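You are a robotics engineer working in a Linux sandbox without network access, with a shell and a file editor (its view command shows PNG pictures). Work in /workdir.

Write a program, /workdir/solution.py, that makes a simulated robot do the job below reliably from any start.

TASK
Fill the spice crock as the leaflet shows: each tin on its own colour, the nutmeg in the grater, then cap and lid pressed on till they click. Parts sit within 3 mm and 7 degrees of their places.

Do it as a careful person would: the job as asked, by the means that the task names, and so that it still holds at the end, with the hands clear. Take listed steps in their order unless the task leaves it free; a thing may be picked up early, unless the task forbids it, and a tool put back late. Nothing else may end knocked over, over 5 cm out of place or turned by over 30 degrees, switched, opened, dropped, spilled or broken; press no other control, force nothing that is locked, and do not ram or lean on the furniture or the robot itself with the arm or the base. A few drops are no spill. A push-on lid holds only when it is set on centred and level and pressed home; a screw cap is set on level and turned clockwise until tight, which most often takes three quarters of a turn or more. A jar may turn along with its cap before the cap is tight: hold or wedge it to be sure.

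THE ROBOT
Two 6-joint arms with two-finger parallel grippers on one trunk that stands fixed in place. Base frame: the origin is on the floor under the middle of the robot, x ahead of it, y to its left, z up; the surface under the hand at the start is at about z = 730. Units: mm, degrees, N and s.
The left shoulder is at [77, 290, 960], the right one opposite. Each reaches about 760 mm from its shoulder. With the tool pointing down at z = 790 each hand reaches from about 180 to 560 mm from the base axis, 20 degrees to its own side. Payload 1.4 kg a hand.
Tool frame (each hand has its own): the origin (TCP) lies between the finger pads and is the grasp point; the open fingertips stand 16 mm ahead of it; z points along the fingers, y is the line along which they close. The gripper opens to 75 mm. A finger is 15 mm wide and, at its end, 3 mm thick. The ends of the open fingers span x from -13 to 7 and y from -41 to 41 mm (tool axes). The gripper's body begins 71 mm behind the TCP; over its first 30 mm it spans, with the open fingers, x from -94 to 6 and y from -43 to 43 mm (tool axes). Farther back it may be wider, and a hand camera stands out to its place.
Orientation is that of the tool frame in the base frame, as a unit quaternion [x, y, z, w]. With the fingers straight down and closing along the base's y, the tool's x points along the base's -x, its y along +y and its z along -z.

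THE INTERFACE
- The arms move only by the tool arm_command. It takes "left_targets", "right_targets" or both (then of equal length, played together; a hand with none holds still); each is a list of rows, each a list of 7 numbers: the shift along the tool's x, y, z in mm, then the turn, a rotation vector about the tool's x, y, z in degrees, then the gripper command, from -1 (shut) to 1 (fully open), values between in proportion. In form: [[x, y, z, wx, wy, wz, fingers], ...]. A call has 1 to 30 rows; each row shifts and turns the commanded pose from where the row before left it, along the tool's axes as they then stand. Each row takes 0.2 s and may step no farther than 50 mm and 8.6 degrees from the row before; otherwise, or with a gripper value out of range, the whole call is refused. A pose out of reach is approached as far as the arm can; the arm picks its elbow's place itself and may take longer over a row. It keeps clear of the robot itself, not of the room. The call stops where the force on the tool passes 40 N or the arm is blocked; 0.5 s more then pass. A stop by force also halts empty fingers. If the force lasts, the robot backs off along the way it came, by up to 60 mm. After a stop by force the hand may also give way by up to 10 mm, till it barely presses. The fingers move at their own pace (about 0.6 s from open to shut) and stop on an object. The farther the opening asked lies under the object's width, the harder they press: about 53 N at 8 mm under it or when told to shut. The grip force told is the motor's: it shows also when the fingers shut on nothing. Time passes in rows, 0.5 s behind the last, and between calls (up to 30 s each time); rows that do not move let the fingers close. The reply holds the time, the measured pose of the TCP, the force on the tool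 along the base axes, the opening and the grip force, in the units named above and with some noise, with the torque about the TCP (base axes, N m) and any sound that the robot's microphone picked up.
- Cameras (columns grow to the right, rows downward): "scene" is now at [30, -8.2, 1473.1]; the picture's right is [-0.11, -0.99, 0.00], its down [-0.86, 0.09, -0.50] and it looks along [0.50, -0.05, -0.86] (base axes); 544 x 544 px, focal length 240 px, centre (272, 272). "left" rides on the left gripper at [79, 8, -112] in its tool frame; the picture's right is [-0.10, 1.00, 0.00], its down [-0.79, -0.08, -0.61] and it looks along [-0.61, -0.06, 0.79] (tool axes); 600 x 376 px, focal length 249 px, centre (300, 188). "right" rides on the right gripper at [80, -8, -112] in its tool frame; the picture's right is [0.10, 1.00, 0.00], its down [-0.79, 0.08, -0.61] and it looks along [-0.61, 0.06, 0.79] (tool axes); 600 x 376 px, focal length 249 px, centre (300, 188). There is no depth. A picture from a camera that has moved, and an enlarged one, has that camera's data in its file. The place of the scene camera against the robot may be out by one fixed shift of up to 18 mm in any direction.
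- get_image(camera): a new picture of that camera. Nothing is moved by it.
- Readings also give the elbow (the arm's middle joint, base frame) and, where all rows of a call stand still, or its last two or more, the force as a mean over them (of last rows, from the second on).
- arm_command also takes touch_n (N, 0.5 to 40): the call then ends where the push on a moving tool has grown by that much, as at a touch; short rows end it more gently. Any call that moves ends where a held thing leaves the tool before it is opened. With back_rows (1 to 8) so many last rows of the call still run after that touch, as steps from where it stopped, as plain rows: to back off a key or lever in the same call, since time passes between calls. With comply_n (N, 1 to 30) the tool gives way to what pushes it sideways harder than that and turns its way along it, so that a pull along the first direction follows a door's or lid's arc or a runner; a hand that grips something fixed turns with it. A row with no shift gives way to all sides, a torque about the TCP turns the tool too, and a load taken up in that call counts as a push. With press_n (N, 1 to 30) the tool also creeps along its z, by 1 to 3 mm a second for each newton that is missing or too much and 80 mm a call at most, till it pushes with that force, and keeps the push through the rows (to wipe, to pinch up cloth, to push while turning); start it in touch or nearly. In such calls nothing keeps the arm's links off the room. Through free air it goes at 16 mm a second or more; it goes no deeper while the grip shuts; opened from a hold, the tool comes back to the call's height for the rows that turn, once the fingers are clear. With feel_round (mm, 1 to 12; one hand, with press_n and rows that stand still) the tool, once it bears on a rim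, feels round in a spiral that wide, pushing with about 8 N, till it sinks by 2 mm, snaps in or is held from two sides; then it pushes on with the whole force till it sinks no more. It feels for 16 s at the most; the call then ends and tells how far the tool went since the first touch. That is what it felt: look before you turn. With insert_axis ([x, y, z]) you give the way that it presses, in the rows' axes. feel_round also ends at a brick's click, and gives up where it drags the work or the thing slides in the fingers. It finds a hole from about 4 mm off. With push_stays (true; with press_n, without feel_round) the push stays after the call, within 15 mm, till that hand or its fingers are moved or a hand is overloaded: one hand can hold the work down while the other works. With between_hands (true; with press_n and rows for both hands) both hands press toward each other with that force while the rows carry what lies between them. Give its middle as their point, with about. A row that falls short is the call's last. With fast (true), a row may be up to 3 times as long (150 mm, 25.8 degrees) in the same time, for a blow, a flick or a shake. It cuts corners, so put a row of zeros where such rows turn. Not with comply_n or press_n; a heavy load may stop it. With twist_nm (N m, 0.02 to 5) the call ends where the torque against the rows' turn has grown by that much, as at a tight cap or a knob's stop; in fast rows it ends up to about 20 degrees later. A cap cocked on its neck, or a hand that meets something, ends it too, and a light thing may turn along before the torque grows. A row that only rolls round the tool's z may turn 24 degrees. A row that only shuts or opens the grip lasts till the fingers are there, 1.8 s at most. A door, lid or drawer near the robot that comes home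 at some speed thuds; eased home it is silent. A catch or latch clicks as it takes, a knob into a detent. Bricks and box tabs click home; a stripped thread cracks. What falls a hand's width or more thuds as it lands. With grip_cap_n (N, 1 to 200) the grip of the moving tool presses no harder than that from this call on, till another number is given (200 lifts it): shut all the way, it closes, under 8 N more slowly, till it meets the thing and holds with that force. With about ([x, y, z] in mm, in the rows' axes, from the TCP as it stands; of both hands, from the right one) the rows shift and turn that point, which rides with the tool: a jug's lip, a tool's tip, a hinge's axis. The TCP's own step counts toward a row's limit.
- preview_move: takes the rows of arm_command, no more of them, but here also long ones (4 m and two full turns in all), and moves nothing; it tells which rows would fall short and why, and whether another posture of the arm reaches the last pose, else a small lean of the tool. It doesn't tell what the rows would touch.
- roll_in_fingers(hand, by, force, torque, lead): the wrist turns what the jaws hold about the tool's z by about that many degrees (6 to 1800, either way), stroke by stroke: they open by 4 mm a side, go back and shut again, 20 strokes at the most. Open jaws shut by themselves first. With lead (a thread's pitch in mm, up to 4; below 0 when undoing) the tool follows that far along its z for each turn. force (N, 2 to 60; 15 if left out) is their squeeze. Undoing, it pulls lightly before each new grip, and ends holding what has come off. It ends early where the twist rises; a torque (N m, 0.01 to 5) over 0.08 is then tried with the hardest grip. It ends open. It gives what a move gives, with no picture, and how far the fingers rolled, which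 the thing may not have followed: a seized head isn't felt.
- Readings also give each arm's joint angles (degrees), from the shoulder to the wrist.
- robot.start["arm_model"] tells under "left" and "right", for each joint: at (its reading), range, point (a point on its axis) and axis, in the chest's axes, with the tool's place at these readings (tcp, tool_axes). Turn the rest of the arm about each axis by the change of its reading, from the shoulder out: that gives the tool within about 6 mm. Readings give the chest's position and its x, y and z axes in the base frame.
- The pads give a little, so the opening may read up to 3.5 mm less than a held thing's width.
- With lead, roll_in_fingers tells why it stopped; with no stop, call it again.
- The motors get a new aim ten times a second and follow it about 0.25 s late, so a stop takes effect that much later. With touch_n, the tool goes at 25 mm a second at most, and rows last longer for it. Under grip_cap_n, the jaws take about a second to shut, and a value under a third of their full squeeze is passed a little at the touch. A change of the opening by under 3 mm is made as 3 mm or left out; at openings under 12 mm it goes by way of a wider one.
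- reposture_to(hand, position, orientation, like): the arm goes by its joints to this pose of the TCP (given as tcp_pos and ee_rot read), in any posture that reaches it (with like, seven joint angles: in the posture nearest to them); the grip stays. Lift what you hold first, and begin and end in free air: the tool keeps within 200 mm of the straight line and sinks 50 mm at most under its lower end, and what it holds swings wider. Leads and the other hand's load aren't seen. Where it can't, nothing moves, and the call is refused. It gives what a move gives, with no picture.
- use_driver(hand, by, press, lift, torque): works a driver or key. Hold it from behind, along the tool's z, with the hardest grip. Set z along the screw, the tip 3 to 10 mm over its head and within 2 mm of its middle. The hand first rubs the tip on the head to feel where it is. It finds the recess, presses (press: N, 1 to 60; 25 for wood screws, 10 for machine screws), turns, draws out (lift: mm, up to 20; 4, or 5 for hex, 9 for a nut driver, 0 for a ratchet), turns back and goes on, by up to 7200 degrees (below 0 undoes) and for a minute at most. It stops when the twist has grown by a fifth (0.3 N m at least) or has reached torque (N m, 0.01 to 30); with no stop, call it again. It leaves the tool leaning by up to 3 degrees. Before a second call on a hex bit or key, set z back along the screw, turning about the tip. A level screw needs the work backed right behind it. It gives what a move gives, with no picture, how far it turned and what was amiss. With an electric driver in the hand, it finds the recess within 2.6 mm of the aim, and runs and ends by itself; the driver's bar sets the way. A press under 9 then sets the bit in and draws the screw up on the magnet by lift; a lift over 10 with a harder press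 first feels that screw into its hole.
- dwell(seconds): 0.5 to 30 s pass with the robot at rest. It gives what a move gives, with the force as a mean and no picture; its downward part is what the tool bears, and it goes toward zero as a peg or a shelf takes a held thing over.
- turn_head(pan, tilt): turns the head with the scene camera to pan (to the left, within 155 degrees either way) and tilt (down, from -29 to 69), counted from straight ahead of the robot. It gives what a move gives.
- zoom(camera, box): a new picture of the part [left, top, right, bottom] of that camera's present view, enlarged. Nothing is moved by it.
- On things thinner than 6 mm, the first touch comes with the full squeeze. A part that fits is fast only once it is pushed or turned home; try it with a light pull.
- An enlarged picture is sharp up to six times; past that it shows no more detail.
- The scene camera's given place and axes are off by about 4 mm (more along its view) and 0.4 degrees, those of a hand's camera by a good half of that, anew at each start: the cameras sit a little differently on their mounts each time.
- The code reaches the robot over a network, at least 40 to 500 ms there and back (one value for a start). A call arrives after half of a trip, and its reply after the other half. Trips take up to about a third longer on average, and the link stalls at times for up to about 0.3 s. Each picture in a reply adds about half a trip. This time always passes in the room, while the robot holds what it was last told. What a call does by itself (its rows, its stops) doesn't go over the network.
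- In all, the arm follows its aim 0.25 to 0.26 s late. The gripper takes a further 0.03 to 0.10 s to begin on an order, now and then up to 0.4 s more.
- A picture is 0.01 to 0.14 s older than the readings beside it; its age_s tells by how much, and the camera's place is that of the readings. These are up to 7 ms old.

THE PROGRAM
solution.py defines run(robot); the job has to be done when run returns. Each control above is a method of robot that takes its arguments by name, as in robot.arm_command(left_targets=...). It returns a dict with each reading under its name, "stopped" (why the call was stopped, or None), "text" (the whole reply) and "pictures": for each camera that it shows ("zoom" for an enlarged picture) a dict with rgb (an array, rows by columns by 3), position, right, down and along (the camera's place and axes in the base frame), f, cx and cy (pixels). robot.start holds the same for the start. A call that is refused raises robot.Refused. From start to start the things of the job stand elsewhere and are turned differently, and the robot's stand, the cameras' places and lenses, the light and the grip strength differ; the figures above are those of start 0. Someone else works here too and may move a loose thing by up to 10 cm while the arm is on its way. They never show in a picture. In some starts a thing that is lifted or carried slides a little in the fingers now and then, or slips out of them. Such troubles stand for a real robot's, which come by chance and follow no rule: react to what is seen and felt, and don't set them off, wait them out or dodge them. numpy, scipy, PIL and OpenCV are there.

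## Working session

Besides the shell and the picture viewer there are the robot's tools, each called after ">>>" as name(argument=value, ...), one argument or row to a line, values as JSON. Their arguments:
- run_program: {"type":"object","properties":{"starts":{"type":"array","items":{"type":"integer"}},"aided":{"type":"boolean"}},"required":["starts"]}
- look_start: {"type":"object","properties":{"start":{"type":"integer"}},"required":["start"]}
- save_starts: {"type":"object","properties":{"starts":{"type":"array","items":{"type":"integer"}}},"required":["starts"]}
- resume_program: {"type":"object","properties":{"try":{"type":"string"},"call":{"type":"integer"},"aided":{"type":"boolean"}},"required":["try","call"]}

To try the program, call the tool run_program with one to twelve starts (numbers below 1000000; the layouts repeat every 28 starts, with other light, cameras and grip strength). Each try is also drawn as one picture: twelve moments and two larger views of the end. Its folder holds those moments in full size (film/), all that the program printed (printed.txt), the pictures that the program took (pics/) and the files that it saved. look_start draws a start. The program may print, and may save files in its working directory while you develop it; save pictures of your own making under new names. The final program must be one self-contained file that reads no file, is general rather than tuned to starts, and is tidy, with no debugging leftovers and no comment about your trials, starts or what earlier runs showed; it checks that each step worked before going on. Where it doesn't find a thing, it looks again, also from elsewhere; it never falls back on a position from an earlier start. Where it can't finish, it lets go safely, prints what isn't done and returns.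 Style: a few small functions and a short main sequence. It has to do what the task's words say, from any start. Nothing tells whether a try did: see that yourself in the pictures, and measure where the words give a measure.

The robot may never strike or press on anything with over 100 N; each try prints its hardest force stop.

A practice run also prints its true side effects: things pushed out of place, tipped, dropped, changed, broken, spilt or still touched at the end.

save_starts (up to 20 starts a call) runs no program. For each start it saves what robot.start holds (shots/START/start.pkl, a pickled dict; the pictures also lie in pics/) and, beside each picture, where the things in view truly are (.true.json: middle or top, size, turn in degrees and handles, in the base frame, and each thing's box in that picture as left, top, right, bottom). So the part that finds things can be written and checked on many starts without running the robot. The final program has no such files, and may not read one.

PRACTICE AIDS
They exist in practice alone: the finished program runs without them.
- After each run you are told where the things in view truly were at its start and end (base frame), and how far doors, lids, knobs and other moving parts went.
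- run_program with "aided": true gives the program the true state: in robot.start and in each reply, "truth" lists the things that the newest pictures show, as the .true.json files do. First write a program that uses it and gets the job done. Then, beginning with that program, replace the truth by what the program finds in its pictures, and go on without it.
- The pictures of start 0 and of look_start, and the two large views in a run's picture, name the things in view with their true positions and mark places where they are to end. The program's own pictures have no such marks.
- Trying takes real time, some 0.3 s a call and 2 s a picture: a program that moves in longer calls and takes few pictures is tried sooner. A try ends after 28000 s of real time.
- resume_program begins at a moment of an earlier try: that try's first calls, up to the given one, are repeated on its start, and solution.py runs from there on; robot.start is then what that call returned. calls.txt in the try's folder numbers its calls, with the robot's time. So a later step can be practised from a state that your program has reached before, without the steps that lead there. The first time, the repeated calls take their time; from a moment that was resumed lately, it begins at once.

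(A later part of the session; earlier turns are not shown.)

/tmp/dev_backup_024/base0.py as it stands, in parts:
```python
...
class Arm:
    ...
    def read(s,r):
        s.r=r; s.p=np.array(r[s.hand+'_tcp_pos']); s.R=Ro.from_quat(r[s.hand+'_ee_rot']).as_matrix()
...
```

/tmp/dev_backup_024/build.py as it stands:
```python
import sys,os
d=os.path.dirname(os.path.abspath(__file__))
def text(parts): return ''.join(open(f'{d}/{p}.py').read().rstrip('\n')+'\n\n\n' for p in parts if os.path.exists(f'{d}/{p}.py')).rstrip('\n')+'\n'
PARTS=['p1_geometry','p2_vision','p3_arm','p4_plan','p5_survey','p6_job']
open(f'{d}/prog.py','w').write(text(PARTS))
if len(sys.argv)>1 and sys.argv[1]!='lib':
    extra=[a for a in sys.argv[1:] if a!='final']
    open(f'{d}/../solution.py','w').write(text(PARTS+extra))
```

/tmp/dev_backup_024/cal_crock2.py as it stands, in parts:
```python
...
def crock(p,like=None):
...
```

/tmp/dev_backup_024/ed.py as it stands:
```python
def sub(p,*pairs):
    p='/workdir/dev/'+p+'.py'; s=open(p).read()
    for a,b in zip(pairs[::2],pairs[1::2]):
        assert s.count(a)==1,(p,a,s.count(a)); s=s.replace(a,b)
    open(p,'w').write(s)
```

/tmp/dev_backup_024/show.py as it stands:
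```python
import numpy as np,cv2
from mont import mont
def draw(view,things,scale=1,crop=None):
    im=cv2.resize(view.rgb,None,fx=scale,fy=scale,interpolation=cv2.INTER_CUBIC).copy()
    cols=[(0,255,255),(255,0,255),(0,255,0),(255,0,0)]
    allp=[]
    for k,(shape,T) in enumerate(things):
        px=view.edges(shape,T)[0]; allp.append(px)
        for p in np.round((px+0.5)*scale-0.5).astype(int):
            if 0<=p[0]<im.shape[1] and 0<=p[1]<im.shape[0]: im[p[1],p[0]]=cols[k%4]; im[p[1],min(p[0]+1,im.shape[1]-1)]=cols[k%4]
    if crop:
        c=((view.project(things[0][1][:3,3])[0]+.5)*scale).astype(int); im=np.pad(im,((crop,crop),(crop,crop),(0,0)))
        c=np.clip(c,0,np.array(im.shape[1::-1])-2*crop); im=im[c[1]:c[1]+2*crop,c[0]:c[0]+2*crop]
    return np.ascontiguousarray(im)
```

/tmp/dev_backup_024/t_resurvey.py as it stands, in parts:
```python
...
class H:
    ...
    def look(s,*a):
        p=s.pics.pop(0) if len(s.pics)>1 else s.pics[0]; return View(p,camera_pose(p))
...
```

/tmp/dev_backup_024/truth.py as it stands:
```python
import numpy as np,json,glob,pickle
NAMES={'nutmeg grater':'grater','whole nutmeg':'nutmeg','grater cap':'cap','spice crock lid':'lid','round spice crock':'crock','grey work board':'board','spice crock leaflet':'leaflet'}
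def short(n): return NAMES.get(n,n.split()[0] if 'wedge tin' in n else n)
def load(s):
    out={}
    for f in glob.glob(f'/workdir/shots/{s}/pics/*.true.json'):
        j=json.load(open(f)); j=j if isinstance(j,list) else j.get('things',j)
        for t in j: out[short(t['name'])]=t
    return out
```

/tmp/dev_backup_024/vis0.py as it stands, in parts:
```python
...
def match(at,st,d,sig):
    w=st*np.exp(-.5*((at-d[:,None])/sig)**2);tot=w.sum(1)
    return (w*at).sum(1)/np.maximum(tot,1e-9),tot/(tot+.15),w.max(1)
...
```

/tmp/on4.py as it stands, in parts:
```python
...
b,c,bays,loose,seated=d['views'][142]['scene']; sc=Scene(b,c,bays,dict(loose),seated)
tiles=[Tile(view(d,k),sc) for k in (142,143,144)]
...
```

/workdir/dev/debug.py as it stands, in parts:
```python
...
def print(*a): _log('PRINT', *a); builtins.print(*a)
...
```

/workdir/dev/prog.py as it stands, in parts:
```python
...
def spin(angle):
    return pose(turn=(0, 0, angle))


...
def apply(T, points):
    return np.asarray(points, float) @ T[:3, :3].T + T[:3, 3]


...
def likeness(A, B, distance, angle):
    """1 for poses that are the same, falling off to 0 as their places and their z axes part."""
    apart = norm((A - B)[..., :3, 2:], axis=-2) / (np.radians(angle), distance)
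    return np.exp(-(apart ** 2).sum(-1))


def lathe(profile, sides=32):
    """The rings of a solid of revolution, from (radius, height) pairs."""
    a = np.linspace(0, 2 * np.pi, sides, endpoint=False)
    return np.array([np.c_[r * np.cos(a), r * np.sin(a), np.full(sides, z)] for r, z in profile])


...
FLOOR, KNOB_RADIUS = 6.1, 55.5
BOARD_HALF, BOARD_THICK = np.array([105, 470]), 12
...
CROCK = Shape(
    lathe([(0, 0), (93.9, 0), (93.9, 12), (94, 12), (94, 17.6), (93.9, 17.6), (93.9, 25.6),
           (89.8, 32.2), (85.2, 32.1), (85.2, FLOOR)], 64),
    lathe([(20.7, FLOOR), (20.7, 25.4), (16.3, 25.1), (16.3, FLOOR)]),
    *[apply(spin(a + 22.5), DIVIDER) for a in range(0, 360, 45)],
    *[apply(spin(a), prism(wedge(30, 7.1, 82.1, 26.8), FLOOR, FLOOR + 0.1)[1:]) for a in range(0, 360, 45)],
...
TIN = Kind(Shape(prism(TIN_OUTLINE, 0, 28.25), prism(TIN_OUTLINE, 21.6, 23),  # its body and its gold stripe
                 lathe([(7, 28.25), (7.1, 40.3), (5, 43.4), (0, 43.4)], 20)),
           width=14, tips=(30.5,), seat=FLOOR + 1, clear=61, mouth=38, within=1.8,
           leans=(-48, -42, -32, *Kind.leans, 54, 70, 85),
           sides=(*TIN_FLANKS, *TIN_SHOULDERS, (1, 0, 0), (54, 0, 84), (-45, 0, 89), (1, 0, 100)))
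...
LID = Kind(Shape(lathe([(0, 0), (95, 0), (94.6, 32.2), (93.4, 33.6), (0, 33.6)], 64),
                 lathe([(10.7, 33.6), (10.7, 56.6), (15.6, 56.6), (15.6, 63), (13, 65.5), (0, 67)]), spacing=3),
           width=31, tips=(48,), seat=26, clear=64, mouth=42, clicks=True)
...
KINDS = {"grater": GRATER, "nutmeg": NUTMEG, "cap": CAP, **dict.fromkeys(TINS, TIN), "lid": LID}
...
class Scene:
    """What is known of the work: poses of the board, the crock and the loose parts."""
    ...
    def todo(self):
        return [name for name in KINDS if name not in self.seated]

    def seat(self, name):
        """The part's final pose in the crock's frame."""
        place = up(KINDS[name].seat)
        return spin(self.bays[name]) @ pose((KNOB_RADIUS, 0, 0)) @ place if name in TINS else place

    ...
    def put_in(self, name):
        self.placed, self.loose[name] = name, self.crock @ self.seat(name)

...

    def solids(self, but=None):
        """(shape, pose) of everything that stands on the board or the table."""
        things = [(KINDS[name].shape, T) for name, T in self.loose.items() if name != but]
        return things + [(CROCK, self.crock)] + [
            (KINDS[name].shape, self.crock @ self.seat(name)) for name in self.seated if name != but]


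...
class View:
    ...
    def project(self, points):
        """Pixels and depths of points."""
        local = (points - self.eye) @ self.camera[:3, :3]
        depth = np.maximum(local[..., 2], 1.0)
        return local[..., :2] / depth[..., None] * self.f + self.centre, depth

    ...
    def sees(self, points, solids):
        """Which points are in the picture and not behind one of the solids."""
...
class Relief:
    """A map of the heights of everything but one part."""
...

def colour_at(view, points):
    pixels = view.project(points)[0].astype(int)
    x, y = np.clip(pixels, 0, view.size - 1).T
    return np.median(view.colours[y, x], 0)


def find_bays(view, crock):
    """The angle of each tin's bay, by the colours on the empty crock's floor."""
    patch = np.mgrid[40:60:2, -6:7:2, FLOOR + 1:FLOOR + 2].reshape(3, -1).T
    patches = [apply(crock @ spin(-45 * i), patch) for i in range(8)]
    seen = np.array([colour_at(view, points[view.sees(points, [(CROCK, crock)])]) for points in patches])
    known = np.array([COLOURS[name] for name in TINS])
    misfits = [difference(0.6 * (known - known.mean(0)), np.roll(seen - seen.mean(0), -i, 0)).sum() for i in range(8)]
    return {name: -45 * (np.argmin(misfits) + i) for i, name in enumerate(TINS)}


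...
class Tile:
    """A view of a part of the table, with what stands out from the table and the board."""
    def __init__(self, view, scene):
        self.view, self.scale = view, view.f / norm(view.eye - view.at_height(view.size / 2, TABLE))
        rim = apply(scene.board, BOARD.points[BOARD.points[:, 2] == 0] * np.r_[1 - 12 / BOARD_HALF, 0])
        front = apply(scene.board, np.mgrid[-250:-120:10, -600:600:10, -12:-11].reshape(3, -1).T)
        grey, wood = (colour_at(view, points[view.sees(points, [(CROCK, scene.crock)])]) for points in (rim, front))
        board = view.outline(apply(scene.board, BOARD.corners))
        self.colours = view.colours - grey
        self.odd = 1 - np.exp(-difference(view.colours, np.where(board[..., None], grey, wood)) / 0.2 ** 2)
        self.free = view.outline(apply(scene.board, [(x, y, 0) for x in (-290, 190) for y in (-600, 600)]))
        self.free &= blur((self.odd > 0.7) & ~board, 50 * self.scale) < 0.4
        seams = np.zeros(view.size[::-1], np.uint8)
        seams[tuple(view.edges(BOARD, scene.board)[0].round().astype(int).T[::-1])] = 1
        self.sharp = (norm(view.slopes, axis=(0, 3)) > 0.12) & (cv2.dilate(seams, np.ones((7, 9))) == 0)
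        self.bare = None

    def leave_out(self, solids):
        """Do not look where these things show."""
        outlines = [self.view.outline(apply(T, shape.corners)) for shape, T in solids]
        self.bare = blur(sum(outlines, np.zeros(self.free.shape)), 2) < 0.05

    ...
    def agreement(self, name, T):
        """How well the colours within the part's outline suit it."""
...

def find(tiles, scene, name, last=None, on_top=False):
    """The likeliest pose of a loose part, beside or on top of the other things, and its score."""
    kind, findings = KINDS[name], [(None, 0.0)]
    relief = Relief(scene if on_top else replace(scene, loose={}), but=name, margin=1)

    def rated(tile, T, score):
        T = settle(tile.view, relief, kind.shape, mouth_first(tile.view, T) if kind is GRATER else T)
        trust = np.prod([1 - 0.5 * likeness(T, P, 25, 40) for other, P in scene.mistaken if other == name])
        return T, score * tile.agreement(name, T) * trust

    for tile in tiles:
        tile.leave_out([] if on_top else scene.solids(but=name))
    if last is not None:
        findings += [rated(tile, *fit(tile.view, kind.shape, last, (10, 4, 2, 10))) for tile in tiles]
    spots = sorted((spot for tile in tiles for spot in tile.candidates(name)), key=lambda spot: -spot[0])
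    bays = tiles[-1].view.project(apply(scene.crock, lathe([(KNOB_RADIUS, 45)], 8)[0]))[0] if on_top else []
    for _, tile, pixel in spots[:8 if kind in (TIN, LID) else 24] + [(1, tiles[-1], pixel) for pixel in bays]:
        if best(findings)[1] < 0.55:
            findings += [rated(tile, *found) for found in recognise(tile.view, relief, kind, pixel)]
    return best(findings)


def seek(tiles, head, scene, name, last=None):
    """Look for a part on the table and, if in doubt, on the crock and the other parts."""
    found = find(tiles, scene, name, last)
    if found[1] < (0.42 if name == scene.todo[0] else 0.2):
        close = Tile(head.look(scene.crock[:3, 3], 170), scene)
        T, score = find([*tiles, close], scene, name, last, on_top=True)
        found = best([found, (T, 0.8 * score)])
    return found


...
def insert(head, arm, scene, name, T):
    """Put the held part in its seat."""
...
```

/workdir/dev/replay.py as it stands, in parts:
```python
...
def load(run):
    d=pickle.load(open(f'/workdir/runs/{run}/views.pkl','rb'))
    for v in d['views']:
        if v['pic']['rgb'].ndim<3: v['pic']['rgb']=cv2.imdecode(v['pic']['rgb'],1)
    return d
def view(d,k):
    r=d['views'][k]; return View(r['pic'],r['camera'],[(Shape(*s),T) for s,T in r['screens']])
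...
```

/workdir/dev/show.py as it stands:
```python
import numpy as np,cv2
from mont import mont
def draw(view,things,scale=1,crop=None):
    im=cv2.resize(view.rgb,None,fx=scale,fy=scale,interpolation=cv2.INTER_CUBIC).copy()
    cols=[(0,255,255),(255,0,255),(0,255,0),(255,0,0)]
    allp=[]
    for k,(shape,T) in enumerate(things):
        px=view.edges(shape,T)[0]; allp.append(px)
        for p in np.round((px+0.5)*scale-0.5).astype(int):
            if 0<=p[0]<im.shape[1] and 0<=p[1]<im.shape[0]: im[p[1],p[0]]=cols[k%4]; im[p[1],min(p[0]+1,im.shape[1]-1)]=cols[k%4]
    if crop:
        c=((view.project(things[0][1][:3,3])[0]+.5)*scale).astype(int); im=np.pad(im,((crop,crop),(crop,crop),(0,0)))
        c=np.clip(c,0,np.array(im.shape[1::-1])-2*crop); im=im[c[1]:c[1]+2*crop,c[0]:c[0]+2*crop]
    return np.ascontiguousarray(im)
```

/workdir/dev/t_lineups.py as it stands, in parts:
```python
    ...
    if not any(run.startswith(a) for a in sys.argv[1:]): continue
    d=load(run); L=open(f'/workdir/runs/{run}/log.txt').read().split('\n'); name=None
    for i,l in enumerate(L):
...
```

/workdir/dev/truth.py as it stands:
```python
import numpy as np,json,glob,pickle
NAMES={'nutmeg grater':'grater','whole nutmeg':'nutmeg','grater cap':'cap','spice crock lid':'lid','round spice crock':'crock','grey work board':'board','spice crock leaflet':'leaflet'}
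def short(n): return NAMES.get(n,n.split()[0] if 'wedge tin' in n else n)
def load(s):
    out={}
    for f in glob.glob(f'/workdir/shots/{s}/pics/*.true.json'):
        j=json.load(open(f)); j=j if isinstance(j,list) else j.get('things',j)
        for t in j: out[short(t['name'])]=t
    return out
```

```bash
cd /workdir; cat dev/p6_job.py; cat dev/debug.py; cat dev/rep.sh
```

```text
# ---------------------------------------------------------------- handling a part

CARRY = 140  # height of the empty hand over the board between places


def sight(arm, scene, name, reach):
    """Correct a loose part's pose by a look from this hand; tells whether it lies about as was thought."""
    kind, T = KINDS[name], scene.loose[name]
    others = [(shape, P) for shape, P in scene.solids(but=name) if norm(P[:3, 3] - T[:3, 3]) < 80]
    view = arm.look(kind.shape, T, reach + 8, others)
    seen, score = locate(view, kind.shape, T, reach, (10, 10, 4, 8))
    if score < kind.sure or norm((seen - T)[:2, 3]) > reach + 5:
        scene.mistaken.append((name, T))
        raise Trouble(f"the {name} is not where it was")
    scene.loose[name] = mouth_first(view, seen) if kind is GRATER else seen
    return likeness(scene.loose[name], T, 50, 15) > 0.3


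def gripped(arm):
    return arm.held is not None and -5 < arm.width - arm.kind.width < 3


def off_the_pads(arm, T):
    """How far the held part would have slid in the fingers to be at T."""
    return norm(apply(inv(T) @ arm.tool, PAD) - apply(inv(arm.held), PAD))


def check_hold(arm, name, view=None):
    """Make sure that the part is in the fingers, and see how it sits there."""
    if not gripped(arm):
        raise Trouble(f"the {name} is not in the fingers")
    shape, doubt = KINDS[name].shape, (5, 3 if view else 5, 5, 8)
    view = view or arm.look(shape, arm.part, 15)
    seen, score = locate(view, shape, arm.part, 10, doubt)
    if score < 0.35 or likeness(seen, arm.part, 5, 5) < 0.3:
        pivoted = [arm.tool @ pose(PAD, (0, a, 0)) @ pose(-PAD) @ arm.held for a in (0, -15, 15, -30, 30)]
        findings = [locate(view, shape, T, 10, doubt) for T in pivoted]
        seen, score = max(findings, key=lambda found: found[1] - 0.02 * off_the_pads(arm, found[0]))
    if score < 0.3 or off_the_pads(arm, seen) > 12:
        raise Trouble(f"the {name} has moved in the fingers")
    arm.held = inv(arm.tool) @ seen


def backed_off(tool, T, distance):
    """The tool's pose when it has gone this far from a part at T."""
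    way, across = 0.6 * T[:3, 2] + (0, 0, 1), tool[:3, 1]
    return pose(distance * unit(way - (way @ across) * across)) @ tool


def aim(arm, name, T):
    """The tool pose that brings the held part to T, with no needless turn of a round part."""
    if KINDS[name] is not TIN:
        T = nudge(arm.part, np.r_[(T - arm.part)[:3, 3], swing(arm.part[:3, 2], T[:3, 2])])
    return T @ inv(arm.held)


def pick(arm, scene, name, grasp):
    """Take the part up, unless it lies otherwise than was thought."""
    T, arm.kind = scene.loose[name], scene.taken_as(name)
    arm.opening = arm.kind.width + 2 * arm.kind.play
    arm.travel(backed_off(T @ grasp, T, 55), scene.floor + CARRY)
    if not sight(arm, scene, name, reach=28) or np.isinf(strain(arm, scene.loose[name] @ grasp)):
        return False
    T = scene.loose[name]
    arm.approach(backed_off(T @ grasp, T, 22))
    if not sight(arm, scene, name, reach=8):
        return False
    T = scene.loose[name]
    arm.reach(T @ grasp)
    arm.held, arm.heard, scene.placed = inv(arm.tool) @ T, [], None
    arm.set_fingers(0, grip_cap_n=20 if name == "nutmeg" else 200)
    arm.shift(backed_off(arm.tool, T, 30), step=10)
    check_hold(arm, name)
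    return True


def carry(arm, scene, name, T):
    """Take the held part to T."""
    end = T @ inv(arm.held)
    way = [arm.as_read(P) for P in (arm.tool, *low_way(arm, scene, name, end), end)]
    arm.go([P for a, b in zip(way, way[1:]) for P in arm.line(a, b, 20)], end, within=40)


def release(arm):
    T, arm.held = arm.part, None
    arm.set_fingers(arm.kind.width + 10)
    arm.shift(backed_off(arm.tool, T, 40), step=10)


def set_down(arm, scene, name, T, rest):
    """Let go of the held part at T, on a free place where it comes to rest."""
    carry(arm, scene, name, up(25) @ T)
    check_hold(arm, name)
    arm.approach(up(10) @ aim(arm, name, T))
    arm.press(3, rows=8)
    scene.loose[name] = pose((arm.part - T)[:3, 3] * (1, 1, 0)) @ rest
    release(arm)


def line_up(head, arm, scene, name):
    """Bring the held part over its seat; returns the seat's pose as seen."""
    kind, filled, crock = KINDS[name], scene.filled_crock(), scene.crock
    over = up(kind.clear - kind.seat) @ scene.seat(name)
    for attempt in range(8):
        if attempt:
            arm.approach(aim(arm, name, crock @ over))
        view = head.look(apply(crock, (0, 0, 50)), 150) if kind is LID else arm.look(kind.shape, arm.part, 50)
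        check_hold(arm, name, view)
        if kind is not LID:
            view.screens.append((kind.shape, arm.part))
            crock, score = locate(view, filled, crock, 6 if attempt else 25, (10, 10, 3, 3))
            if score < 0.3:
                raise Trouble("the crock is not where it was")
        error = change_between(arm.part, aim(arm, name, crock @ over) @ arm.held)
        if attempt and max(norm(error[:2]) / kind.within, abs(error[2]) / 5, norm(error[3:]) / 1.5) < 0.9 + 0.1 * attempt:
            break
    return crock @ scene.seat(name)


def lower(arm, name, seat):
    """Push the lined-up part into its seat; tells whether it went home."""
    kind = KINDS[name]
    arm.shift(up(min(kind.mouth - kind.seat - (arm.part - seat)[2, 3], 0)) @ arm.tool, step=4)
    if kind is NUTMEG:
        return norm((arm.part - seat)[:2, 3]) < 8
    for options in ({}, {"feel_round": 4}):
        arm.press(6, rows=12, **options)
        if not gripped(arm):
            raise Trouble(f"the {name} is not in the fingers")
        if kind.clicks and ((arm.part - seat)[2, 3] < 7 or options):
            arm.press_home()
        if "snap" in arm.heard if kind.clicks else (arm.part - seat)[2, 3] < 4:
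            return True
    return False


def insert(head, arm, scene, name, T):
    """Put the held part in its seat."""
    over = scene.floor + KINDS[name].clear + 15
    carry(arm, scene, name, up(over - T[2, 3]) @ T)
    for _ in range(3):
        if lower(arm, name, line_up(head, arm, scene, name)):
            scene.put_in(name)
            return release(arm)
        arm.shift(up(over - arm.part[2, 3]) @ arm.tool, step=6)
    raise Trouble(f"the {name} does not go in")


def move(head, arms, scene, name):
    """Take the part to its seat, or to a place from which it can be taken better."""
    for _ in range(2):
        arm, grasp, (T, rest), final = plan(arms, scene, name)
        park([other for other in arms if other is not arm], scene.floor)
        if pick(arm, scene, name, grasp):
            return insert(head, arm, scene, name, T) if final else set_down(arm, scene, name, T, rest)


def let_go(arm, scene, name):
    """Put back what is still held, or note that it slipped out over its seat."""
    if gripped(arm):
        with suppress(Trouble):
            return set_down(arm, scene, name, scene.loose[name], scene.loose[name])
    seat = scene.crock @ scene.seat(name)
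    if gripped(arm):
        arm.press(3, rows=20)
    if norm((arm.part - seat)[:2, 3]) < 12:
        scene.put_in(name)
    if KINDS[name].clicks and "snap" not in arm.heard:
        scene.placed = None
    release(arm)


# ---------------------------------------------------------------- the job

def park(arms, floor):
    """Take these hands out of the way and out of the head's view."""
    for arm in arms:
        if not arm.parked:
            arm.travel(pose((150, 560 * arm.side, 1000), (0, 0, 30 * arm.side)) @ DOWN, floor + CARRY)
        arm.parked = True


def calibrate(head, arm, scene):
    """Find the hand's camera by a look at the fingers, and the hand by a look at the crock."""
    for lean in (14, 22, 30):
        crock, arm.opening = scene.crock, 60
        out = (crock[:3, 3] - (60, 300 * arm.side, 0)) * (1, 1, 0)
        over = pose(crock[:3, 3] - max(35, norm(out) - 490) * unit(out) + (0, 0, 135), swing((1, 0, 0), out))
        arm.travel(over @ pose(turn=(0, -lean, 0)) @ DOWN, scene.floor + CARRY)
        tips = fingers(arm.width, profile=FINGER[:2])
        view = arm.look(tips, arm.tool, 10)
        view.screens = []
        seen, sure = locate(view, tips, arm.tool, 10, (6, 6, 0.1, 0.1))
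        arm.mount = inv(seen) @ view.camera if sure > 0.3 else arm.given_mount
        seen, score = locate(arm.look(CROCK, crock, 35), CROCK, crock, 45, (20, 20, 5, 8))
        tool, reading = crock @ inv(seen) @ arm.tool, arm.reading
        park([arm], scene.floor)
        find_crock(head, scene)
        if sure > 0.3 and score > 0.45 and norm((scene.crock - crock)[:3, 3]) < 4:
            arm.offset = pose((tool - reading)[:3, 3])
            arm.twist = inv(arm.offset @ reading) @ tool
            return
    raise Trouble(f"the {arm.name} hand does not see its fingers and the crock")


def look_about(arm, scene):
    """A view from this hand of its half of the table."""
    arm.opening = 75
    arm.travel(pose((480, 290 * arm.side, scene.floor + 190)) @ DOWN, scene.floor + CARRY)
    view = arm.look(BOARD, scene.board, 0)
    park([arm], scene.floor)
    return view


def stays_in(head, view, scene, name):
    """Whether the part is seen in its seat or, as the nutmeg does not show there, nowhere else."""
    if name == "nutmeg":
        return seek(tiles_of(head, scene), head, scene, name)[1] < 0.3
    seat = scene.crock @ scene.seat(name)
    view.screens = scene.solids(but=name)
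    seen, score = fit(view, KINDS[name].shape, seat, (5, 1, 3, 6))
    return score > 0.35 and likeness(seen, seat, 6, 10) > 0.3


def take_stock(head, arms, scene):
    """With the hands clear, see whether the last step has worked and where everything is now."""
    for arm in arms:
        if arm.held is not None:
            let_go(arm, scene, scene.todo[0])
    park(arms, scene.floor)
    view = find_crock(head, scene)
    if scene.placed and stays_in(head, view, scene, scene.placed):
        scene.confirm()
        for arm in arms:
            arm.shunned.clear()
    if scene.todo and survey(tiles_of(head, scene), head, scene)[scene.todo[0]] < 0.25:
        survey(tiles_of(head, scene, [look_about(arm, scene) for arm in arms]), head, scene)


def fill(head, arms, scene):
    """Move part after part, looking afresh before each move."""
    stages = []
    while stages.count(len(scene.seated)) < 10:
        stages.append(len(scene.seated))
        try:
            take_stock(head, arms, scene)
            if not scene.todo:
                return
            move(head, arms, scene, scene.todo[0])
        except Trouble as trouble:
            print(f"Looking again: {trouble}.")
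            for arm in arms:
                arm.shunned += [] if arm.parked else [arm.goal]
    raise Trouble("the same step fails again and again")


def run(robot):
    arms, scene = (Arm(robot, "left", 1), Arm(robot, "right", -1)), Scene()
    try:
        park(arms, TABLE)
        head = find_work(robot, scene)
        for arm in arms:
            calibrate(head, arm, scene)
        fill(head, arms, scene)
        print("The crock is filled and closed.")
    except (Trouble, robot.Refused) as trouble:
        print(f"Stopped: {trouble}. Not in place: {', '.join(scene.todo)}.")
        for arm in arms:
            with suppress(Trouble, robot.Refused):
                if arm.held is not None:
                    let_go(arm, scene, scene.todo[0])
                park([arm], TABLE + BOARD_THICK)
import sys, time, pickle, functools, traceback, json, os, builtins
sys.path.insert(0, '/workdir/dev')
from truth import short
from show import draw
from PIL import Image
np.set_printoptions(precision=1, suppress=True, linewidth=220)
_LOG = open('log.txt', 'w', buffering=1); _D = dict(depth=0, views=[], truth={}, t=0, n=0, fresh={})
def _log(*a): builtins.print('  ' * _D['depth'] + ' '.join(str(x) for x in a), file=_LOG)
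def print(*a): _log('PRINT', *a); builtins.print(*a)
def _p(T): return f'{T[:3,3]}'
def _ang(T): return f'tilt{tilt_of(T):.1f} yaw{np.degrees(np.arctan2(T[1,0],T[0,0])):.1f}'
def _wrap(name, before=None, after=None, owner=None):
    f = getattr(owner, name) if owner else globals()[name]
    @functools.wraps(f)
    def g(*a, **k):
        if before: _log(f'[{_D["t"]:.0f} #{_D["n"]}]', name, before(*a, **k))
        _D['depth'] += bool(before)
        try: r = f(*a, **k)
        except Trouble as e:
            if not hasattr(e, 'told'): _log('TROUBLE', e); e.told = 1
            raise
        finally: _D['depth'] -= bool(before)
        if after:
            m = after(r, *a, **k)
            if m: _log(name, '->', m)
        return r
    setattr(owner, name, g) if owner else globals().__setitem__(name, g)
class _Robot:
    def __init__(s, r): s._r, s.start, s.Refused = r, r.start, r.Refused
    def __getattr__(s, n):
        def call(**k):
            r = getattr(s._r, n)(**k); _D['t'] = r.get('time', _D['t']); _D['n'] += 1
            if n == 'zoom': _D['fresh'] = {short(t['name']): t for t in r.get('truth') or []}
            for t in r.get('truth') or []:
                o = _D['truth'].get(short(t['name'])); _D['truth'][short(t['name'])] = t
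                if o and 'centre' in t and norm(np.subtract(o['centre'], t['centre'])) > 2.5 and short(t['name']) != _D.get('part'): _log('MOVED', short(t['name']), o['centre'], t['centre'], t.get('tilt'))
            if n == 'arm_command':
                h = 'left' if 'left_targets' in k else 'right'
                extra = {a: b for a, b in r.items() if not a.startswith(('stop', 'left', 'right', 'chest', 'head')) and a not in ('time', 'text', 'pictures', 'truth')}
                opts = {a: b for a, b in k.items() if 'targets' not in a and a != 'insert_axis'}
                if r['stopped'] or extra or 'press_n' in opts: _log('CMD', _D['n'], opts, 'stopped:', (r['stopped'] or '')[:110], extra, 'F', r[h + '_force'], 'w', r[h + '_width'], r[h + '_tcp_pos'])
            return r
        return call
_view_init = View.__init__
def _init(self, picture, camera, screens=()):
    _view_init(self, picture, camera, screens); self.rec = dict(pic=picture, camera=camera, screens=[(s.stacks, T) for s, T in screens], fits=[], n=_D['n'], seated=list(_D['scene'].seated) if 'scene' in _D else [], truth=_D['fresh'])
    self.k = len(_D['views']); _D['views'].append(self.rec)
    self.rec['pic'] = {**picture, 'rgb': cv2.imencode('.png', picture['rgb'])[1]}
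View.__init__ = _init
def _name(shape): return next((n for n, k in KINDS.items() if k.shape is shape), 'board' if shape is BOARD else 'crock' if len(shape.stacks) > 2 else 'fingers').replace('turmeric', 'tin')
def _note(view, shape, T, score, start):
    if _D.get('quiet'): return
    _log(f'v{view.k} {_name(shape)} {score:.2f}', _p(T), _ang(T), 'moved', change_between(start, T))
    view.rec['fits'].append((_name(shape), T, score)); view.drawn = getattr(view, 'drawn', {}); view.drawn[_name(shape)] = (shape, T)
    os.makedirs('fits', exist_ok=True); Image.fromarray(draw(view, list(view.drawn.values()))).save(f'fits/v{view.k:03d}.jpg', quality=92)
def _quiet(f, note=None):
    def g(*a, **k):
        q = _D.get('quiet'); _D['quiet'] = 1
        try: r = f(*a, **k)
        finally: _D['quiet'] = q
        if note: note(r, *a)
        return r
    return g
search = _quiet(search)
locate = _quiet(locate, lambda r, view, shape, T, *a: _note(view, shape, *r, T))
fit = _quiet(fit, lambda r, view, shape, T, *a: _note(view, shape, *r, T))
find = _quiet(find)
_filled = Scene.filled_crock
def _fc(self): _D['scene'] = self; return _filled(self)
Scene.filled_crock = _fc
def _surveyed(r, tiles, head, scene):
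    old = _D.get('loose', {}); _D['loose'] = dict(scene.loose); _D['views'][tiles[0].view.k]['scene'] = (scene.board, scene.crock, scene.bays, dict(scene.loose), list(scene.seated))
    return f'v{tiles[0].view.k} ' + ' | '.join(f'{n} {v:.2f}' + (f' {_p(scene.loose[n])} {_ang(scene.loose[n])}' if n in scene.loose and (n not in old or norm((old[n] - scene.loose[n])[:3, 3]) > 5) else '') for n, v in r.items() if n not in old or n not in scene.loose or v < .4 or norm((old[n] - scene.loose[n])[:3, 3]) > 5)
_wrap('survey', None, _surveyed)
def _lean(G): return f'lean {np.degrees(np.arctan2(-G[2,0], -G[2,2])):.0f}'
def _q(arm, T): q, s = joints(arm.side, arm.as_read(T)); return f'q{np.round(q).astype(int)} s{s:.0f}'
def _planned(r, arms, scene, name):
    _D['part'] = name
    return f'{name} {_true(name)} seen {_ang(scene.loose[name])} {r[0].name} {_lean(r[1])} pick {_q(r[0], scene.loose[name] @ r[1])} put {_p(r[2][0])} {_q(r[0], r[2][0] @ r[1])} final {r[3]}'
_wrap('plan', None, _planned)
_wrap('insert', lambda head, arm, scene, name, *a: f'{arm.name} {name}')
_wrap('lower', None, lambda r, arm, name, seat: f'{r} {name} {change_between(seat, arm.part)[:5]}')
_wrap('stays_in', None, lambda r, head, view, scene, name: f'{name} {r} {_true(name)}')
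for _n in ('pick', 'set_down', 'let_go'): _wrap(_n, lambda arm, scene, name, *a: f'{arm.name} {name}')
_wrap('calibrate', lambda head, arm, scene: arm.name, lambda r, head, arm, scene: f'offset {_p(arm.offset)} twist {turn_of(arm.twist)} mount {(arm.mount - arm.given_mount)[:3,3]}')
_wrap('reach', None, lambda r, arm, T, *a, **k: f'off {change_between(T, arm.tool)}', Arm)
_wrap('set_fingers', None, lambda r, arm, o, **k: None if o else f'w {arm.width}', Arm)
def _true(name):
    t = _D['truth']
    if name not in t or 'crock' not in t: return ''
    d = np.subtract(t[name]['centre'], t['crock']['centre'])
    if name in TINS: return f'true r{norm(d[:2]):.1f} z{t[name]["centre"][2]} t{t[name]["tilt"]}'
    return f'true {d[:2]} z{t[name]["centre"][2]} t{t[name]["tilt"]}'
def _lined(r, head, arm, scene, name):
    _D['seat'] = r; return f'{change_between(r, arm.part)[:5]} {_true(name)}'
_wrap('line_up', None, _lined)
for _n in ('press', 'bend'): _wrap(_n, None, lambda r, arm, *a, **k: f'at {change_between(_D["seat"], arm.part)[:5]} F{arm.force}' if arm.held is not None and 'seat' in _D and norm((_D['seat'] - arm.part)[:3, 3]) < 50 else None, Arm)
_run = run
def run(robot):
    t0 = time.time()
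    try: _run(_Robot(robot))
    except Exception: _log(traceback.format_exc()[-700:]); print(traceback.format_exc()[-100:])
    _log('END', _D['scene'].seated if 'scene' in _D else '')
    _log('END', _D['t'], 'real', time.time() - t0, 'cpu', time.process_time(), 'MB', __import__('resource').getrusage(0).ru_maxrss // 1024)
    pickle.dump(dict(views=_D['views'], truth=_D['truth'], bays=_D['scene'].bays if 'scene' in _D else None), open('views.pkl', 'wb'))
#!/bin/bash
# summary of debug logs: dev/rep.sh 019
cd /workdir
for d in runs/$1_start*; do echo "== $d $(grep END $d/log.txt | tail -1 | cut -c1-24) moves $(grep -c 'plan ->' $d/log.txt) looks/lineup $(grep -c ' crock 0' $d/log.txt)"
grep -h "MOVED\|PRINT L\|PRINT S\|PRINT The t\|stays_in.*False\|lower -> False\|feel_round\|stopped: s\|thud\|Error" $d/log.txt | grep -v "MOVED nutmeg" | sed 's/  */ /g' | cut -c1-150; done
```

```bash
cd /workdir/dev && cat > /tmp/e1.py <<'EOF'
import sys; sys.path.insert(0,'/workdir/dev')
from ed import sub
sub('p6_job', 'return score > 0.35 and likeness(seen, seat, 6, 10) > 0.3', 'return score > 0.4 and likeness(seen, seat, 6, 10) > 0.3',
    'norm((seen - T)[:2, 3]) > reach + 5:', 'abs((seen - T)[:3, 3]).max() > reach + 5:')
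sub('p1_geometry', '''    def solids(self, but=None):
        """(shape, pose) of everything that stands on the board or the table."""
        things = [(KINDS[name].shape, T) for name, T in self.loose.items() if name != but]
        return things + [(CROCK, self.crock)] + [
            (KINDS[name].shape, self.crock @ self.seat(name)) for name in self.seated if name != but]
''', '''    def loose_solids(self, but):
        return [(KINDS[name].shape, T) for name, T in self.loose.items() if name != but]

    def solids(self, but):
        """(shape, pose) of everything else that stands on the board or the table."""
        seated = [(KINDS[name].shape, self.crock @ self.seat(name)) for name in self.seated if name != but]
        return [*self.loose_solids(but), (CROCK, self.crock), *seated]
''')
sub('p5_survey', '''def colour_at(view, points):
    pixels = view.project(points)[0].astype(int)
    x, y = np.clip(pixels, 0, view.size - 1).T
    return np.median(view.colours[y, x], 0)
''', '''def colour_at(view, points, crock):
    """The usual colour of the points that the crock does not hide, or else of the whole picture."""
    x, y = view.project(points[view.sees(points, [(CROCK, crock)])])[0].astype(int).T
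    return np.median(view.colours[y, x] if len(x) else view.colours.reshape(-1, 3), 0)
''',
'''    patches = [apply(crock @ spin(-45 * i), patch) for i in range(8)]
    seen = np.array([colour_at(view, points[view.sees(points, [(CROCK, crock)])]) for points in patches])
''', '''    seen = np.array([colour_at(view, apply(crock @ spin(-45 * i), patch), crock) for i in range(8)])
''',
'''        front = apply(scene.board, np.mgrid[-250:-120:10, -600:600:10, -12:-11].reshape(3, -1).T)
        grey, wood = (colour_at(view, points[view.sees(points, [(CROCK, scene.crock)])]) for points in (rim, front))
''', '''        table = np.mgrid[-250:100:10, -600:600:10, -BOARD_THICK:1 - BOARD_THICK].reshape(3, -1).T
        table = apply(scene.board, table[(abs(table[:, :2]) > BOARD_HALF + 15).any(1)])
        grey, wood = colour_at(view, rim, scene.crock), colour_at(view, table, scene.crock)
''',
'''def find(tiles, scene, name, last=None, on_top=False):
    """The likeliest pose of a loose part, beside or on top of the other things, and its score."""
    kind, findings = KINDS[name], [(None, 0.0)]
    relief = Relief(scene if on_top else replace(scene, loose={}), but=name, margin=1)
''', '''def find(tiles, scene, name, last, on_crock=False):
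    """The likeliest pose of a loose part, beside the crock or on it, and its score."""
    kind, findings = KINDS[name], [(None, 0.0)]
    relief = Relief(replace(scene, loose={}), but=name, margin=1)
''',
'''        return T, score * tile.agreement(name, T) * trust
''', '''        return T, score * tile.agreement(name, T) * trust * (T[2, 3] < scene.floor + 80)
''',
'''tile.leave_out([] if on_top else scene.solids(but=name))''', '''tile.leave_out(scene.loose_solids(but=name) if on_crock else scene.solids(but=name))''',
'''    bays = tiles[-1].view.project(apply(scene.crock, lathe([(KNOB_RADIUS, 45)], 8)[0]))[0] if on_top else []
    for _, tile, pixel in spots[:8 if kind in (TIN, LID) else 24] + [(1, tiles[-1], pixel) for pixel in bays]:
''', '''    seats = apply(scene.crock, [(0, 0, 45), *lathe([(KNOB_RADIUS, 45)], 8)[0]]) if on_crock else []
    seats = [(1, tile, tile.view.project(place)[0]) for tile in tiles for place in seats]
    for _, tile, pixel in spots[:8 if kind in (TIN, LID) else 24] + seats:
''',
'''    """Look for a part on the table and, if in doubt, on the crock and the other parts."""
    found = find(tiles, scene, name, last)
    if found[1] < (0.42 if name == scene.todo[0] else 0.2):
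        close = Tile(head.look(scene.crock[:3, 3], 170), scene)
        T, score = find([*tiles, close], scene, name, last, on_top=True)
''', '''    """Look for a part on the table and, if it may have fallen there, on the crock."""
    found = find(tiles, scene, name, last)
    if name == scene.todo[0] and found[1] < 0.42:
        T, score = find([Tile(head.look(scene.crock[:3, 3], 170), scene)], scene, name, last, on_crock=True)
''')
EOF
python3 /tmp/e1.py && python3 build.py lib && cat t_resurvey.py replay.py /tmp/on4.py; grep -n "solids(" *.py | grep -v "^prog\|old_"
```

```text
# re-run first survey of debug runs (018+) from the recorded pictures, report identity margins
from replay import *
import truth
from t_survey import report
from multiprocessing import Pool
class H:
    def __init__(s,pics): s.pics=list(pics)
    def look(s,*a):
        p=s.pics.pop(0) if len(s.pics)>1 else s.pics[0]; return View(p,camera_pose(p))
def one(run):
    n=int(run.split('start')[1]); sc=Scene()
    if glob.glob(f'/workdir/runs/{run}/head.pkl'): pics=pickle.load(open(f'/workdir/runs/{run}/head.pkl','rb'))['pics'][:5]; tr=truth.load(n%28)
    else:
        d=load(run); k=next(k for k,v in enumerate(d['views']) if 'scene' in v)
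        pics=[d['views'][i]['pic'] for i in (0,1,k,k+1,k+2)]; tr=truth.load(n%28)
    h=H(pics+[pics[3]]); prog.Head=lambda *a:h; find_work(None,sc); tiles=tiles_of(h,sc); sure=survey(tiles,h,sc)
    rows=[]
    for name in TINS:
        T=sc.loose.get(name)
        if T is None: continue
        t=min(tiles,key=lambda t:abs(t.view.project(T[:3,3])[0]/t.view.size-.5).max())
        p=apply(T,TIN.shape.corners); core=t.view.outline(p.mean(0)+(p-p.mean(0))*.9)
        l={o:t.like(o,core).mean() for o in TINS}; other=max((o for o in TINS if o!=name),key=l.get)
        if l[name]<2*l[other]: rows.append(f'{name}:{l[name]:.2f}/{other[:3]}{l[other]:.2f} t{tilt_of(T):.0f}')
    return f'{run} bay{sc.bays["bay"]%360} {report(sc,tr,KINDS)} '+' '.join(f'{n[:3]}{v:.2f}' for n,v in sure.items() if v<.4)+' || '+' '.join(rows)
if __name__=='__main__':
    runs=sorted(r.split('/')[-1] for r in glob.glob('/workdir/runs/*') if any(r.split('/')[-1].startswith(a) for a in sys.argv[1:]))
    with Pool(2) as p:
        for r in p.imap(one,runs): print(r,flush=True)
import sys,pickle,time,glob; sys.path.insert(0,'/workdir/dev')
import prog
from prog import *
from show import *
np.set_printoptions(precision=1,suppress=True,linewidth=200)
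def load(run):
    d=pickle.load(open(f'/workdir/runs/{run}/views.pkl','rb'))
    for v in d['views']:
        if v['pic']['rgb'].ndim<3: v['pic']['rgb']=cv2.imdecode(v['pic']['rgb'],1)
    return d
def view(d,k):
    r=d['views'][k]; return View(r['pic'],r['camera'],[(Shape(*s),T) for s,T in r['screens']])
def ang(T): return f'{T[:3,3]} tilt{tilt_of(T):.1f} yaw{np.degrees(np.arctan2(T[1,0],T[0,0])):.1f}'
import sys; sys.path.insert(0,'/workdir/dev')
from replay import *
d=load('022_start61')
b,c,bays,loose,seated=d['views'][142]['scene']; sc=Scene(b,c,bays,dict(loose),seated)
tiles=[Tile(view(d,k),sc) for k in (142,143,144)]
class H:
    def look(s,*a): return view(d,145)
t0=time.time(); r=survey(tiles,H(),sc); print(time.time()-t0)
for n in r: print(n, round(r[n],2), ang(sc.loose[n]))
print(find(tiles,sc,'cloves')[1])
p1_geometry.py:226:    def loose_solids(self, but):
p1_geometry.py:229:    def solids(self, but):
p1_geometry.py:232:        return [*self.loose_solids(but), (CROCK, self.crock), *seated]
p4_plan.py:16:        faces = np.concatenate([apply(T, shape.triangles) for shape, T in [(BOARD, scene.board), *scene.solids(but)]])
p5_survey.py:205:        tile.leave_out(scene.loose_solids(but=name) if on_crock else scene.solids(but=name))
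p6_job.py:9:    others = [(shape, P) for shape, P in scene.solids(but=name) if norm(P[:3, 3] - T[:3, 3]) < 80]
p6_job.py:220:    view.screens = scene.solids(but=name)
t_dbg.py:9:        t.leave_out(sc.solids())
```

```bash
cd /workdir/dev && ls ../runs | awk -F_ '{print $1}' | uniq -c | tr '\n' ' '; grep -n -B8 "stays_in -> nutmeg" ../runs/024_start82/log.txt | cut -c1-200; python3 /tmp/on4.py; nproc; free -g
```

```text
      1 002       1 004       1 005       6 006       1 007       1 008       2 009       1 010       1 011       4 012       4 013       1 014       1 015       1 016      12 017       4 018      12 019       1 020       1 021      12 022       1 023      12 024       8 025 51.73882603645325
lid 0.65 [549.9 188.9 750.6] tilt0.3 yaw-2.1
juniper 0.57 [ 568.2 -530.   747.6] tilt19.1 yaw-99.6
sumac 0.7 [ 470.  -519.8  750.4] tilt0.5 yaw10.0
mace 0.73 [ 567.6 -301.9  751. ] tilt1.4 yaw135.2
cloves 0.33 [466.6 -69.6 786.7] tilt26.4 yaw-118.9
2
               total        used        free      shared  buff/cache   available
Mem:               3           0           2           0           1           3
Swap:              0           0           0grep: ../runs/024_start82/log.txt: No such file or directory
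Traceback (most recent call last):
  File "/tmp/on4.py", line 10, in <module>
    print(find(tiles,sc,'cloves')[1])
          ~~~~^^^^^^^^^^^^^^^^^^^
TypeError: find() missing 1 required positional argument: 'last'
```

```bash
cd /workdir/dev && ls -d ../runs/024*; grep -n -B6 -A3 "stays_in -> nutmeg" ../runs/024_start85/log.txt | cut -c1-200
```

```text
../runs/024_start100
../runs/024_start101
../runs/024_start103
../runs/024_start109
../runs/024_start110
../runs/024_start85
../runs/024_start89
../runs/024_start90
../runs/024_start93
../runs/024_start96
../runs/024_start98
../runs/024_start99
111-  v60 nutmeg 0.87 [524.7 -25.9 797.3] tilt0.4 yaw-33.7 moved [-0.1  0.1  0.   0.2 -0.1  0. ]
112-  v60 crock 0.44 [525.7 -26.1 738.4] tilt0.1 yaw44.8 moved [ 0.2 -0.2  0.1  0.1 -0.   0. ]
113-  line_up -> [-1.   0.2 48.9  0.3  0.3] true [-5.  3.] z814.0 t11
114-  lower -> True nutmeg [ 0.6  0.6 36.6  0.3  0.4]
115-v61 crock 0.70 [524.8 -26.1 739.1] tilt0.3 yaw44.5 moved [-0.  0.  0. -0. -0. -0.]
116-v62 crock 0.70 [524.7 -26.2 739.1] tilt0.3 yaw44.5 moved [-0.  0.  0.  0. -0.  0.]
117:stays_in -> nutmeg True true [-1.  2.] z764.0 t12
118-survey -> v67 
119-plan -> cap left lean 32 pick q[ 22  50  90  68 -15  29] s364 put [524.9 -26.2 777.1] q[-33  34  52  50  -1   1] s463 final True
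120-[315 #142] pick left cap
```

```bash
cd /workdir/dev && cat > t_nutmeg.py <<'EOF'
from replay import *
import re
from multiprocessing import Pool
def one(run):
    try: d=load(run)
    except Exception: return run+' no views'
    L=open(f'/workdir/runs/{run}/log.txt').read().split('\n'); out=run
    for i,l in enumerate(L):
        if 'stays_in -> nutmeg' in l:
            k=int(re.match(r'\s*v(\d+)',L[i-1]).group(1)); crock=d['views'][k]['fits'][-1][1]
            j=max(j for j in range(k) if 'scene' in d['views'][j]); b,c,bays,loose,seated=d['views'][j]['scene']
            sc=Scene(b,crock,bays,dict(loose),list(seated)); sc.put_in('nutmeg')
            tiles=[Tile(view(d,k+m),sc) for m in (1,2,3)]
            t0=time.time(); a=find(tiles,sc,'nutmeg',None); T,s=find([Tile(view(d,k+4),sc)],sc,'nutmeg',None,on_crock=True)
            out+=f' | {l.split("->")[1][:45]} table {a[1]:.2f} crock {0.8*s:.2f} {"" if T is None else (T-crock)[:3,3]} {time.time()-t0:.0f}s'
    return out
if __name__=='__main__':
    runs=sorted(r.split('/')[-1] for r in glob.glob('/workdir/runs/*') if any(r.split('/')[-1].startswith(a) for a in sys.argv[1:]))
    with Pool(2) as p:
        for r in p.imap(one,runs): print(r,flush=True)
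EOF
OMP_NUM_THREADS=1 python3 t_nutmeg.py 022 024 025
```

```text
022_start60 |  nutmeg True true [-1.  1.] z764.0 t39 table 0.21 crock 0.25 [-6.2 -3.  47. ] 4s
022_start61 |  nutmeg True true [0. 1.] z764.0 t18 table 0.14 crock 0.23 [-6.5  0.7 47.2] 4s
022_start62 |  nutmeg True true [-1.  1.] z764.0 t30 table 0.19 crock 0.22 [-4.   1.5 45.3] 4s
022_start63 |  nutmeg True true [-1.  3.] z764.0 t19 table 0.15 crock 0.22 [-3.9 -2.5 44.3] 4s
022_start64 |  nutmeg True true [-1.  3.] z764.0 t39 table 0.20 crock 0.19 [-4.4  2.  45.2] 4s
022_start65 no views
022_start66 |  nutmeg True true [-1.  0.] z764.0 t9 table 0.18 crock 0.24 [-3.8 -1.1 43.8] 4s
022_start67 |  nutmeg True true [0. 1.] z764.0 t12 table 0.17 crock 0.18 [-5.7 -1.6 46.3] 4s
022_start68 |  nutmeg True true [0. 1.] z764.0 t12 table 0.16 crock 0.21 [-5.  -0.2 45.8] 4s
022_start69 |  nutmeg True true [-1.  1.] z764.0 t11 table 0.16 crock 0.30 [-6.1  1.3 47. ] 4s
022_start71 no views
022_start82 |  nutmeg True true [ 1. -1.] z764.0 t33 table 0.17 crock 0.28 [-5.3 -1.7 45.1] 4s
024_start100 |  nutmeg True true [2. 0.] z764.0 t47 table 0.20 crock 0.22 [-5.7 -1.5 46.2] 4s
024_start101 |  nutmeg True true [-1.  2.] z764.0 t22 table 0.23 crock 0.25 [-5.6 -2.  46.2] 4s
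024_start103 |  nutmeg True true [-1.  2.] z764.0 t13 table 0.14 crock 0.24 [-6.8 -1.4 47. ] 4s
024_start109 |  nutmeg True true [-2.  1.] z764.0 t34 table 0.15 crock 0.26 [-5.5 -2.1 44.6] 4s
024_start110 no views
024_start85 |  nutmeg True true [-1.  2.] z764.0 t12 table 0.20 crock 0.23 [-6.8 -0.6 46.9] 4s
024_start89 no views
024_start90 |  nutmeg True true [-1.  1.] z764.0 t7 table 0.16 crock 0.24 [-4.7 -0.7 45.9] 4s
024_start93 |  nutmeg True true [-2.  2.] z764.0 t16 table 0.20 crock 0.28 [-4.8 -1.8 46.4] 3s
024_start96 |  nutmeg True true [0. 1.] z764.0 t37 table 0.18 crock 0.27 [-5.8 -0.2 46.5] 4s
024_start98 |  nutmeg True true [-1.  2.] z764.0 t14 table 0.18 crock 0.24 [-4.1 -1.9 43.6] 4s
024_start99 |  nutmeg True true [-1.  1.] z764.0 t12 table 0.17 crock 0.23 [-38.6 -27.8  13.6] 4s
025_start110 |  nutmeg True true [-1.  2.] z764.0 t14 table 0.19 crock 0.23 [-6.1  1.  46.5] 3s
025_start112 |  nutmeg True true [2. 1.] z764.0 t117 table 0.13 crock 0.19 [-4.9 -2.7 45.7] 3s
025_start114 |  nutmeg True true [-1.  2.] z764.0 t26 table 0.21 crock 0.22 [-4.6  0.5 45.2] 4s
025_start115 |  nutmeg True true [-1.  2.] z764.0 t51 table 0.14 crock 0.25 [-3.8 -0.2 43.2] 4s
025_start119
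025_start122 |  nutmeg False true [-35.  -2.] z760.0 t155 table 0.18 crock 0.39 [-40.8  -1.1  15.8] 4s |  nutmeg True true [-35.  -2.] z760.0 t155 table 0.16 crock 0.40 [-40.8  -1.1  15.8] 4s
025_start125 |  nutmeg True true [ 3. -1.] z764.0 t122 table 0.19 crock 0.26 [-5.9 -0.4 45.7] 4s
025_start89 |  nutmeg True true [ 1. -2.] z764.0 t24 table 0.13 crock 0.22 [-5.8  0.8 45.9] 3s
```

```bash
cd /workdir/dev && OMP_NUM_THREADS=1 timeout 570 python3 t_resurvey.py 017 018 019 2>&1 | cut -c1-220
```

```text
017_start31 bay0 []  || 
017_start32 bay0 []  || 
017_start33 bay0 []  || 
017_start34 bay0 []  || 
017_start35 bay315 []  || 
017_start36 bay315 ['(ginger [ 521. -454.])']  || 
017_start37 bay0 ['(nutmeg [564. 357.])']  || 
017_start38 bay0 []  || 
017_start39 bay0 []  || 
017_start40 bay315 []  || 
017_start41 bay315 []  || 
017_start43 bay0 ['grater [-2.4 -0.1  1. ] dt7/0 dy0']  || 
018_start0 bay0 []  || 
018_start14 bay315 []  || 
018_start2 bay315 []  || 
018_start3 bay0 []  || 
019_start16 bay0 [] nut0.35 || 
019_start17 bay0 ['(nutmeg [561. 414.])']  || 
019_start18 bay0 []  || 
019_start19 bay0 ['grater [-4.7 -2.6  1.5] dt9/0 dy0', '(cap [609. 304.])']  || 
019_start20 bay0 []  || 
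019_start21 bay0 []  || 
019_start22 bay0 ['grater [-2.5 -1.3  1.2] dt8/0 dy0'] nut0.33 || 
019_start23 bay0 []  || 
019_start24 bay315 []  || 
019_start25 bay0 []  || 
019_start26 bay0 []  || 
019_start27 bay0 []  || 
```

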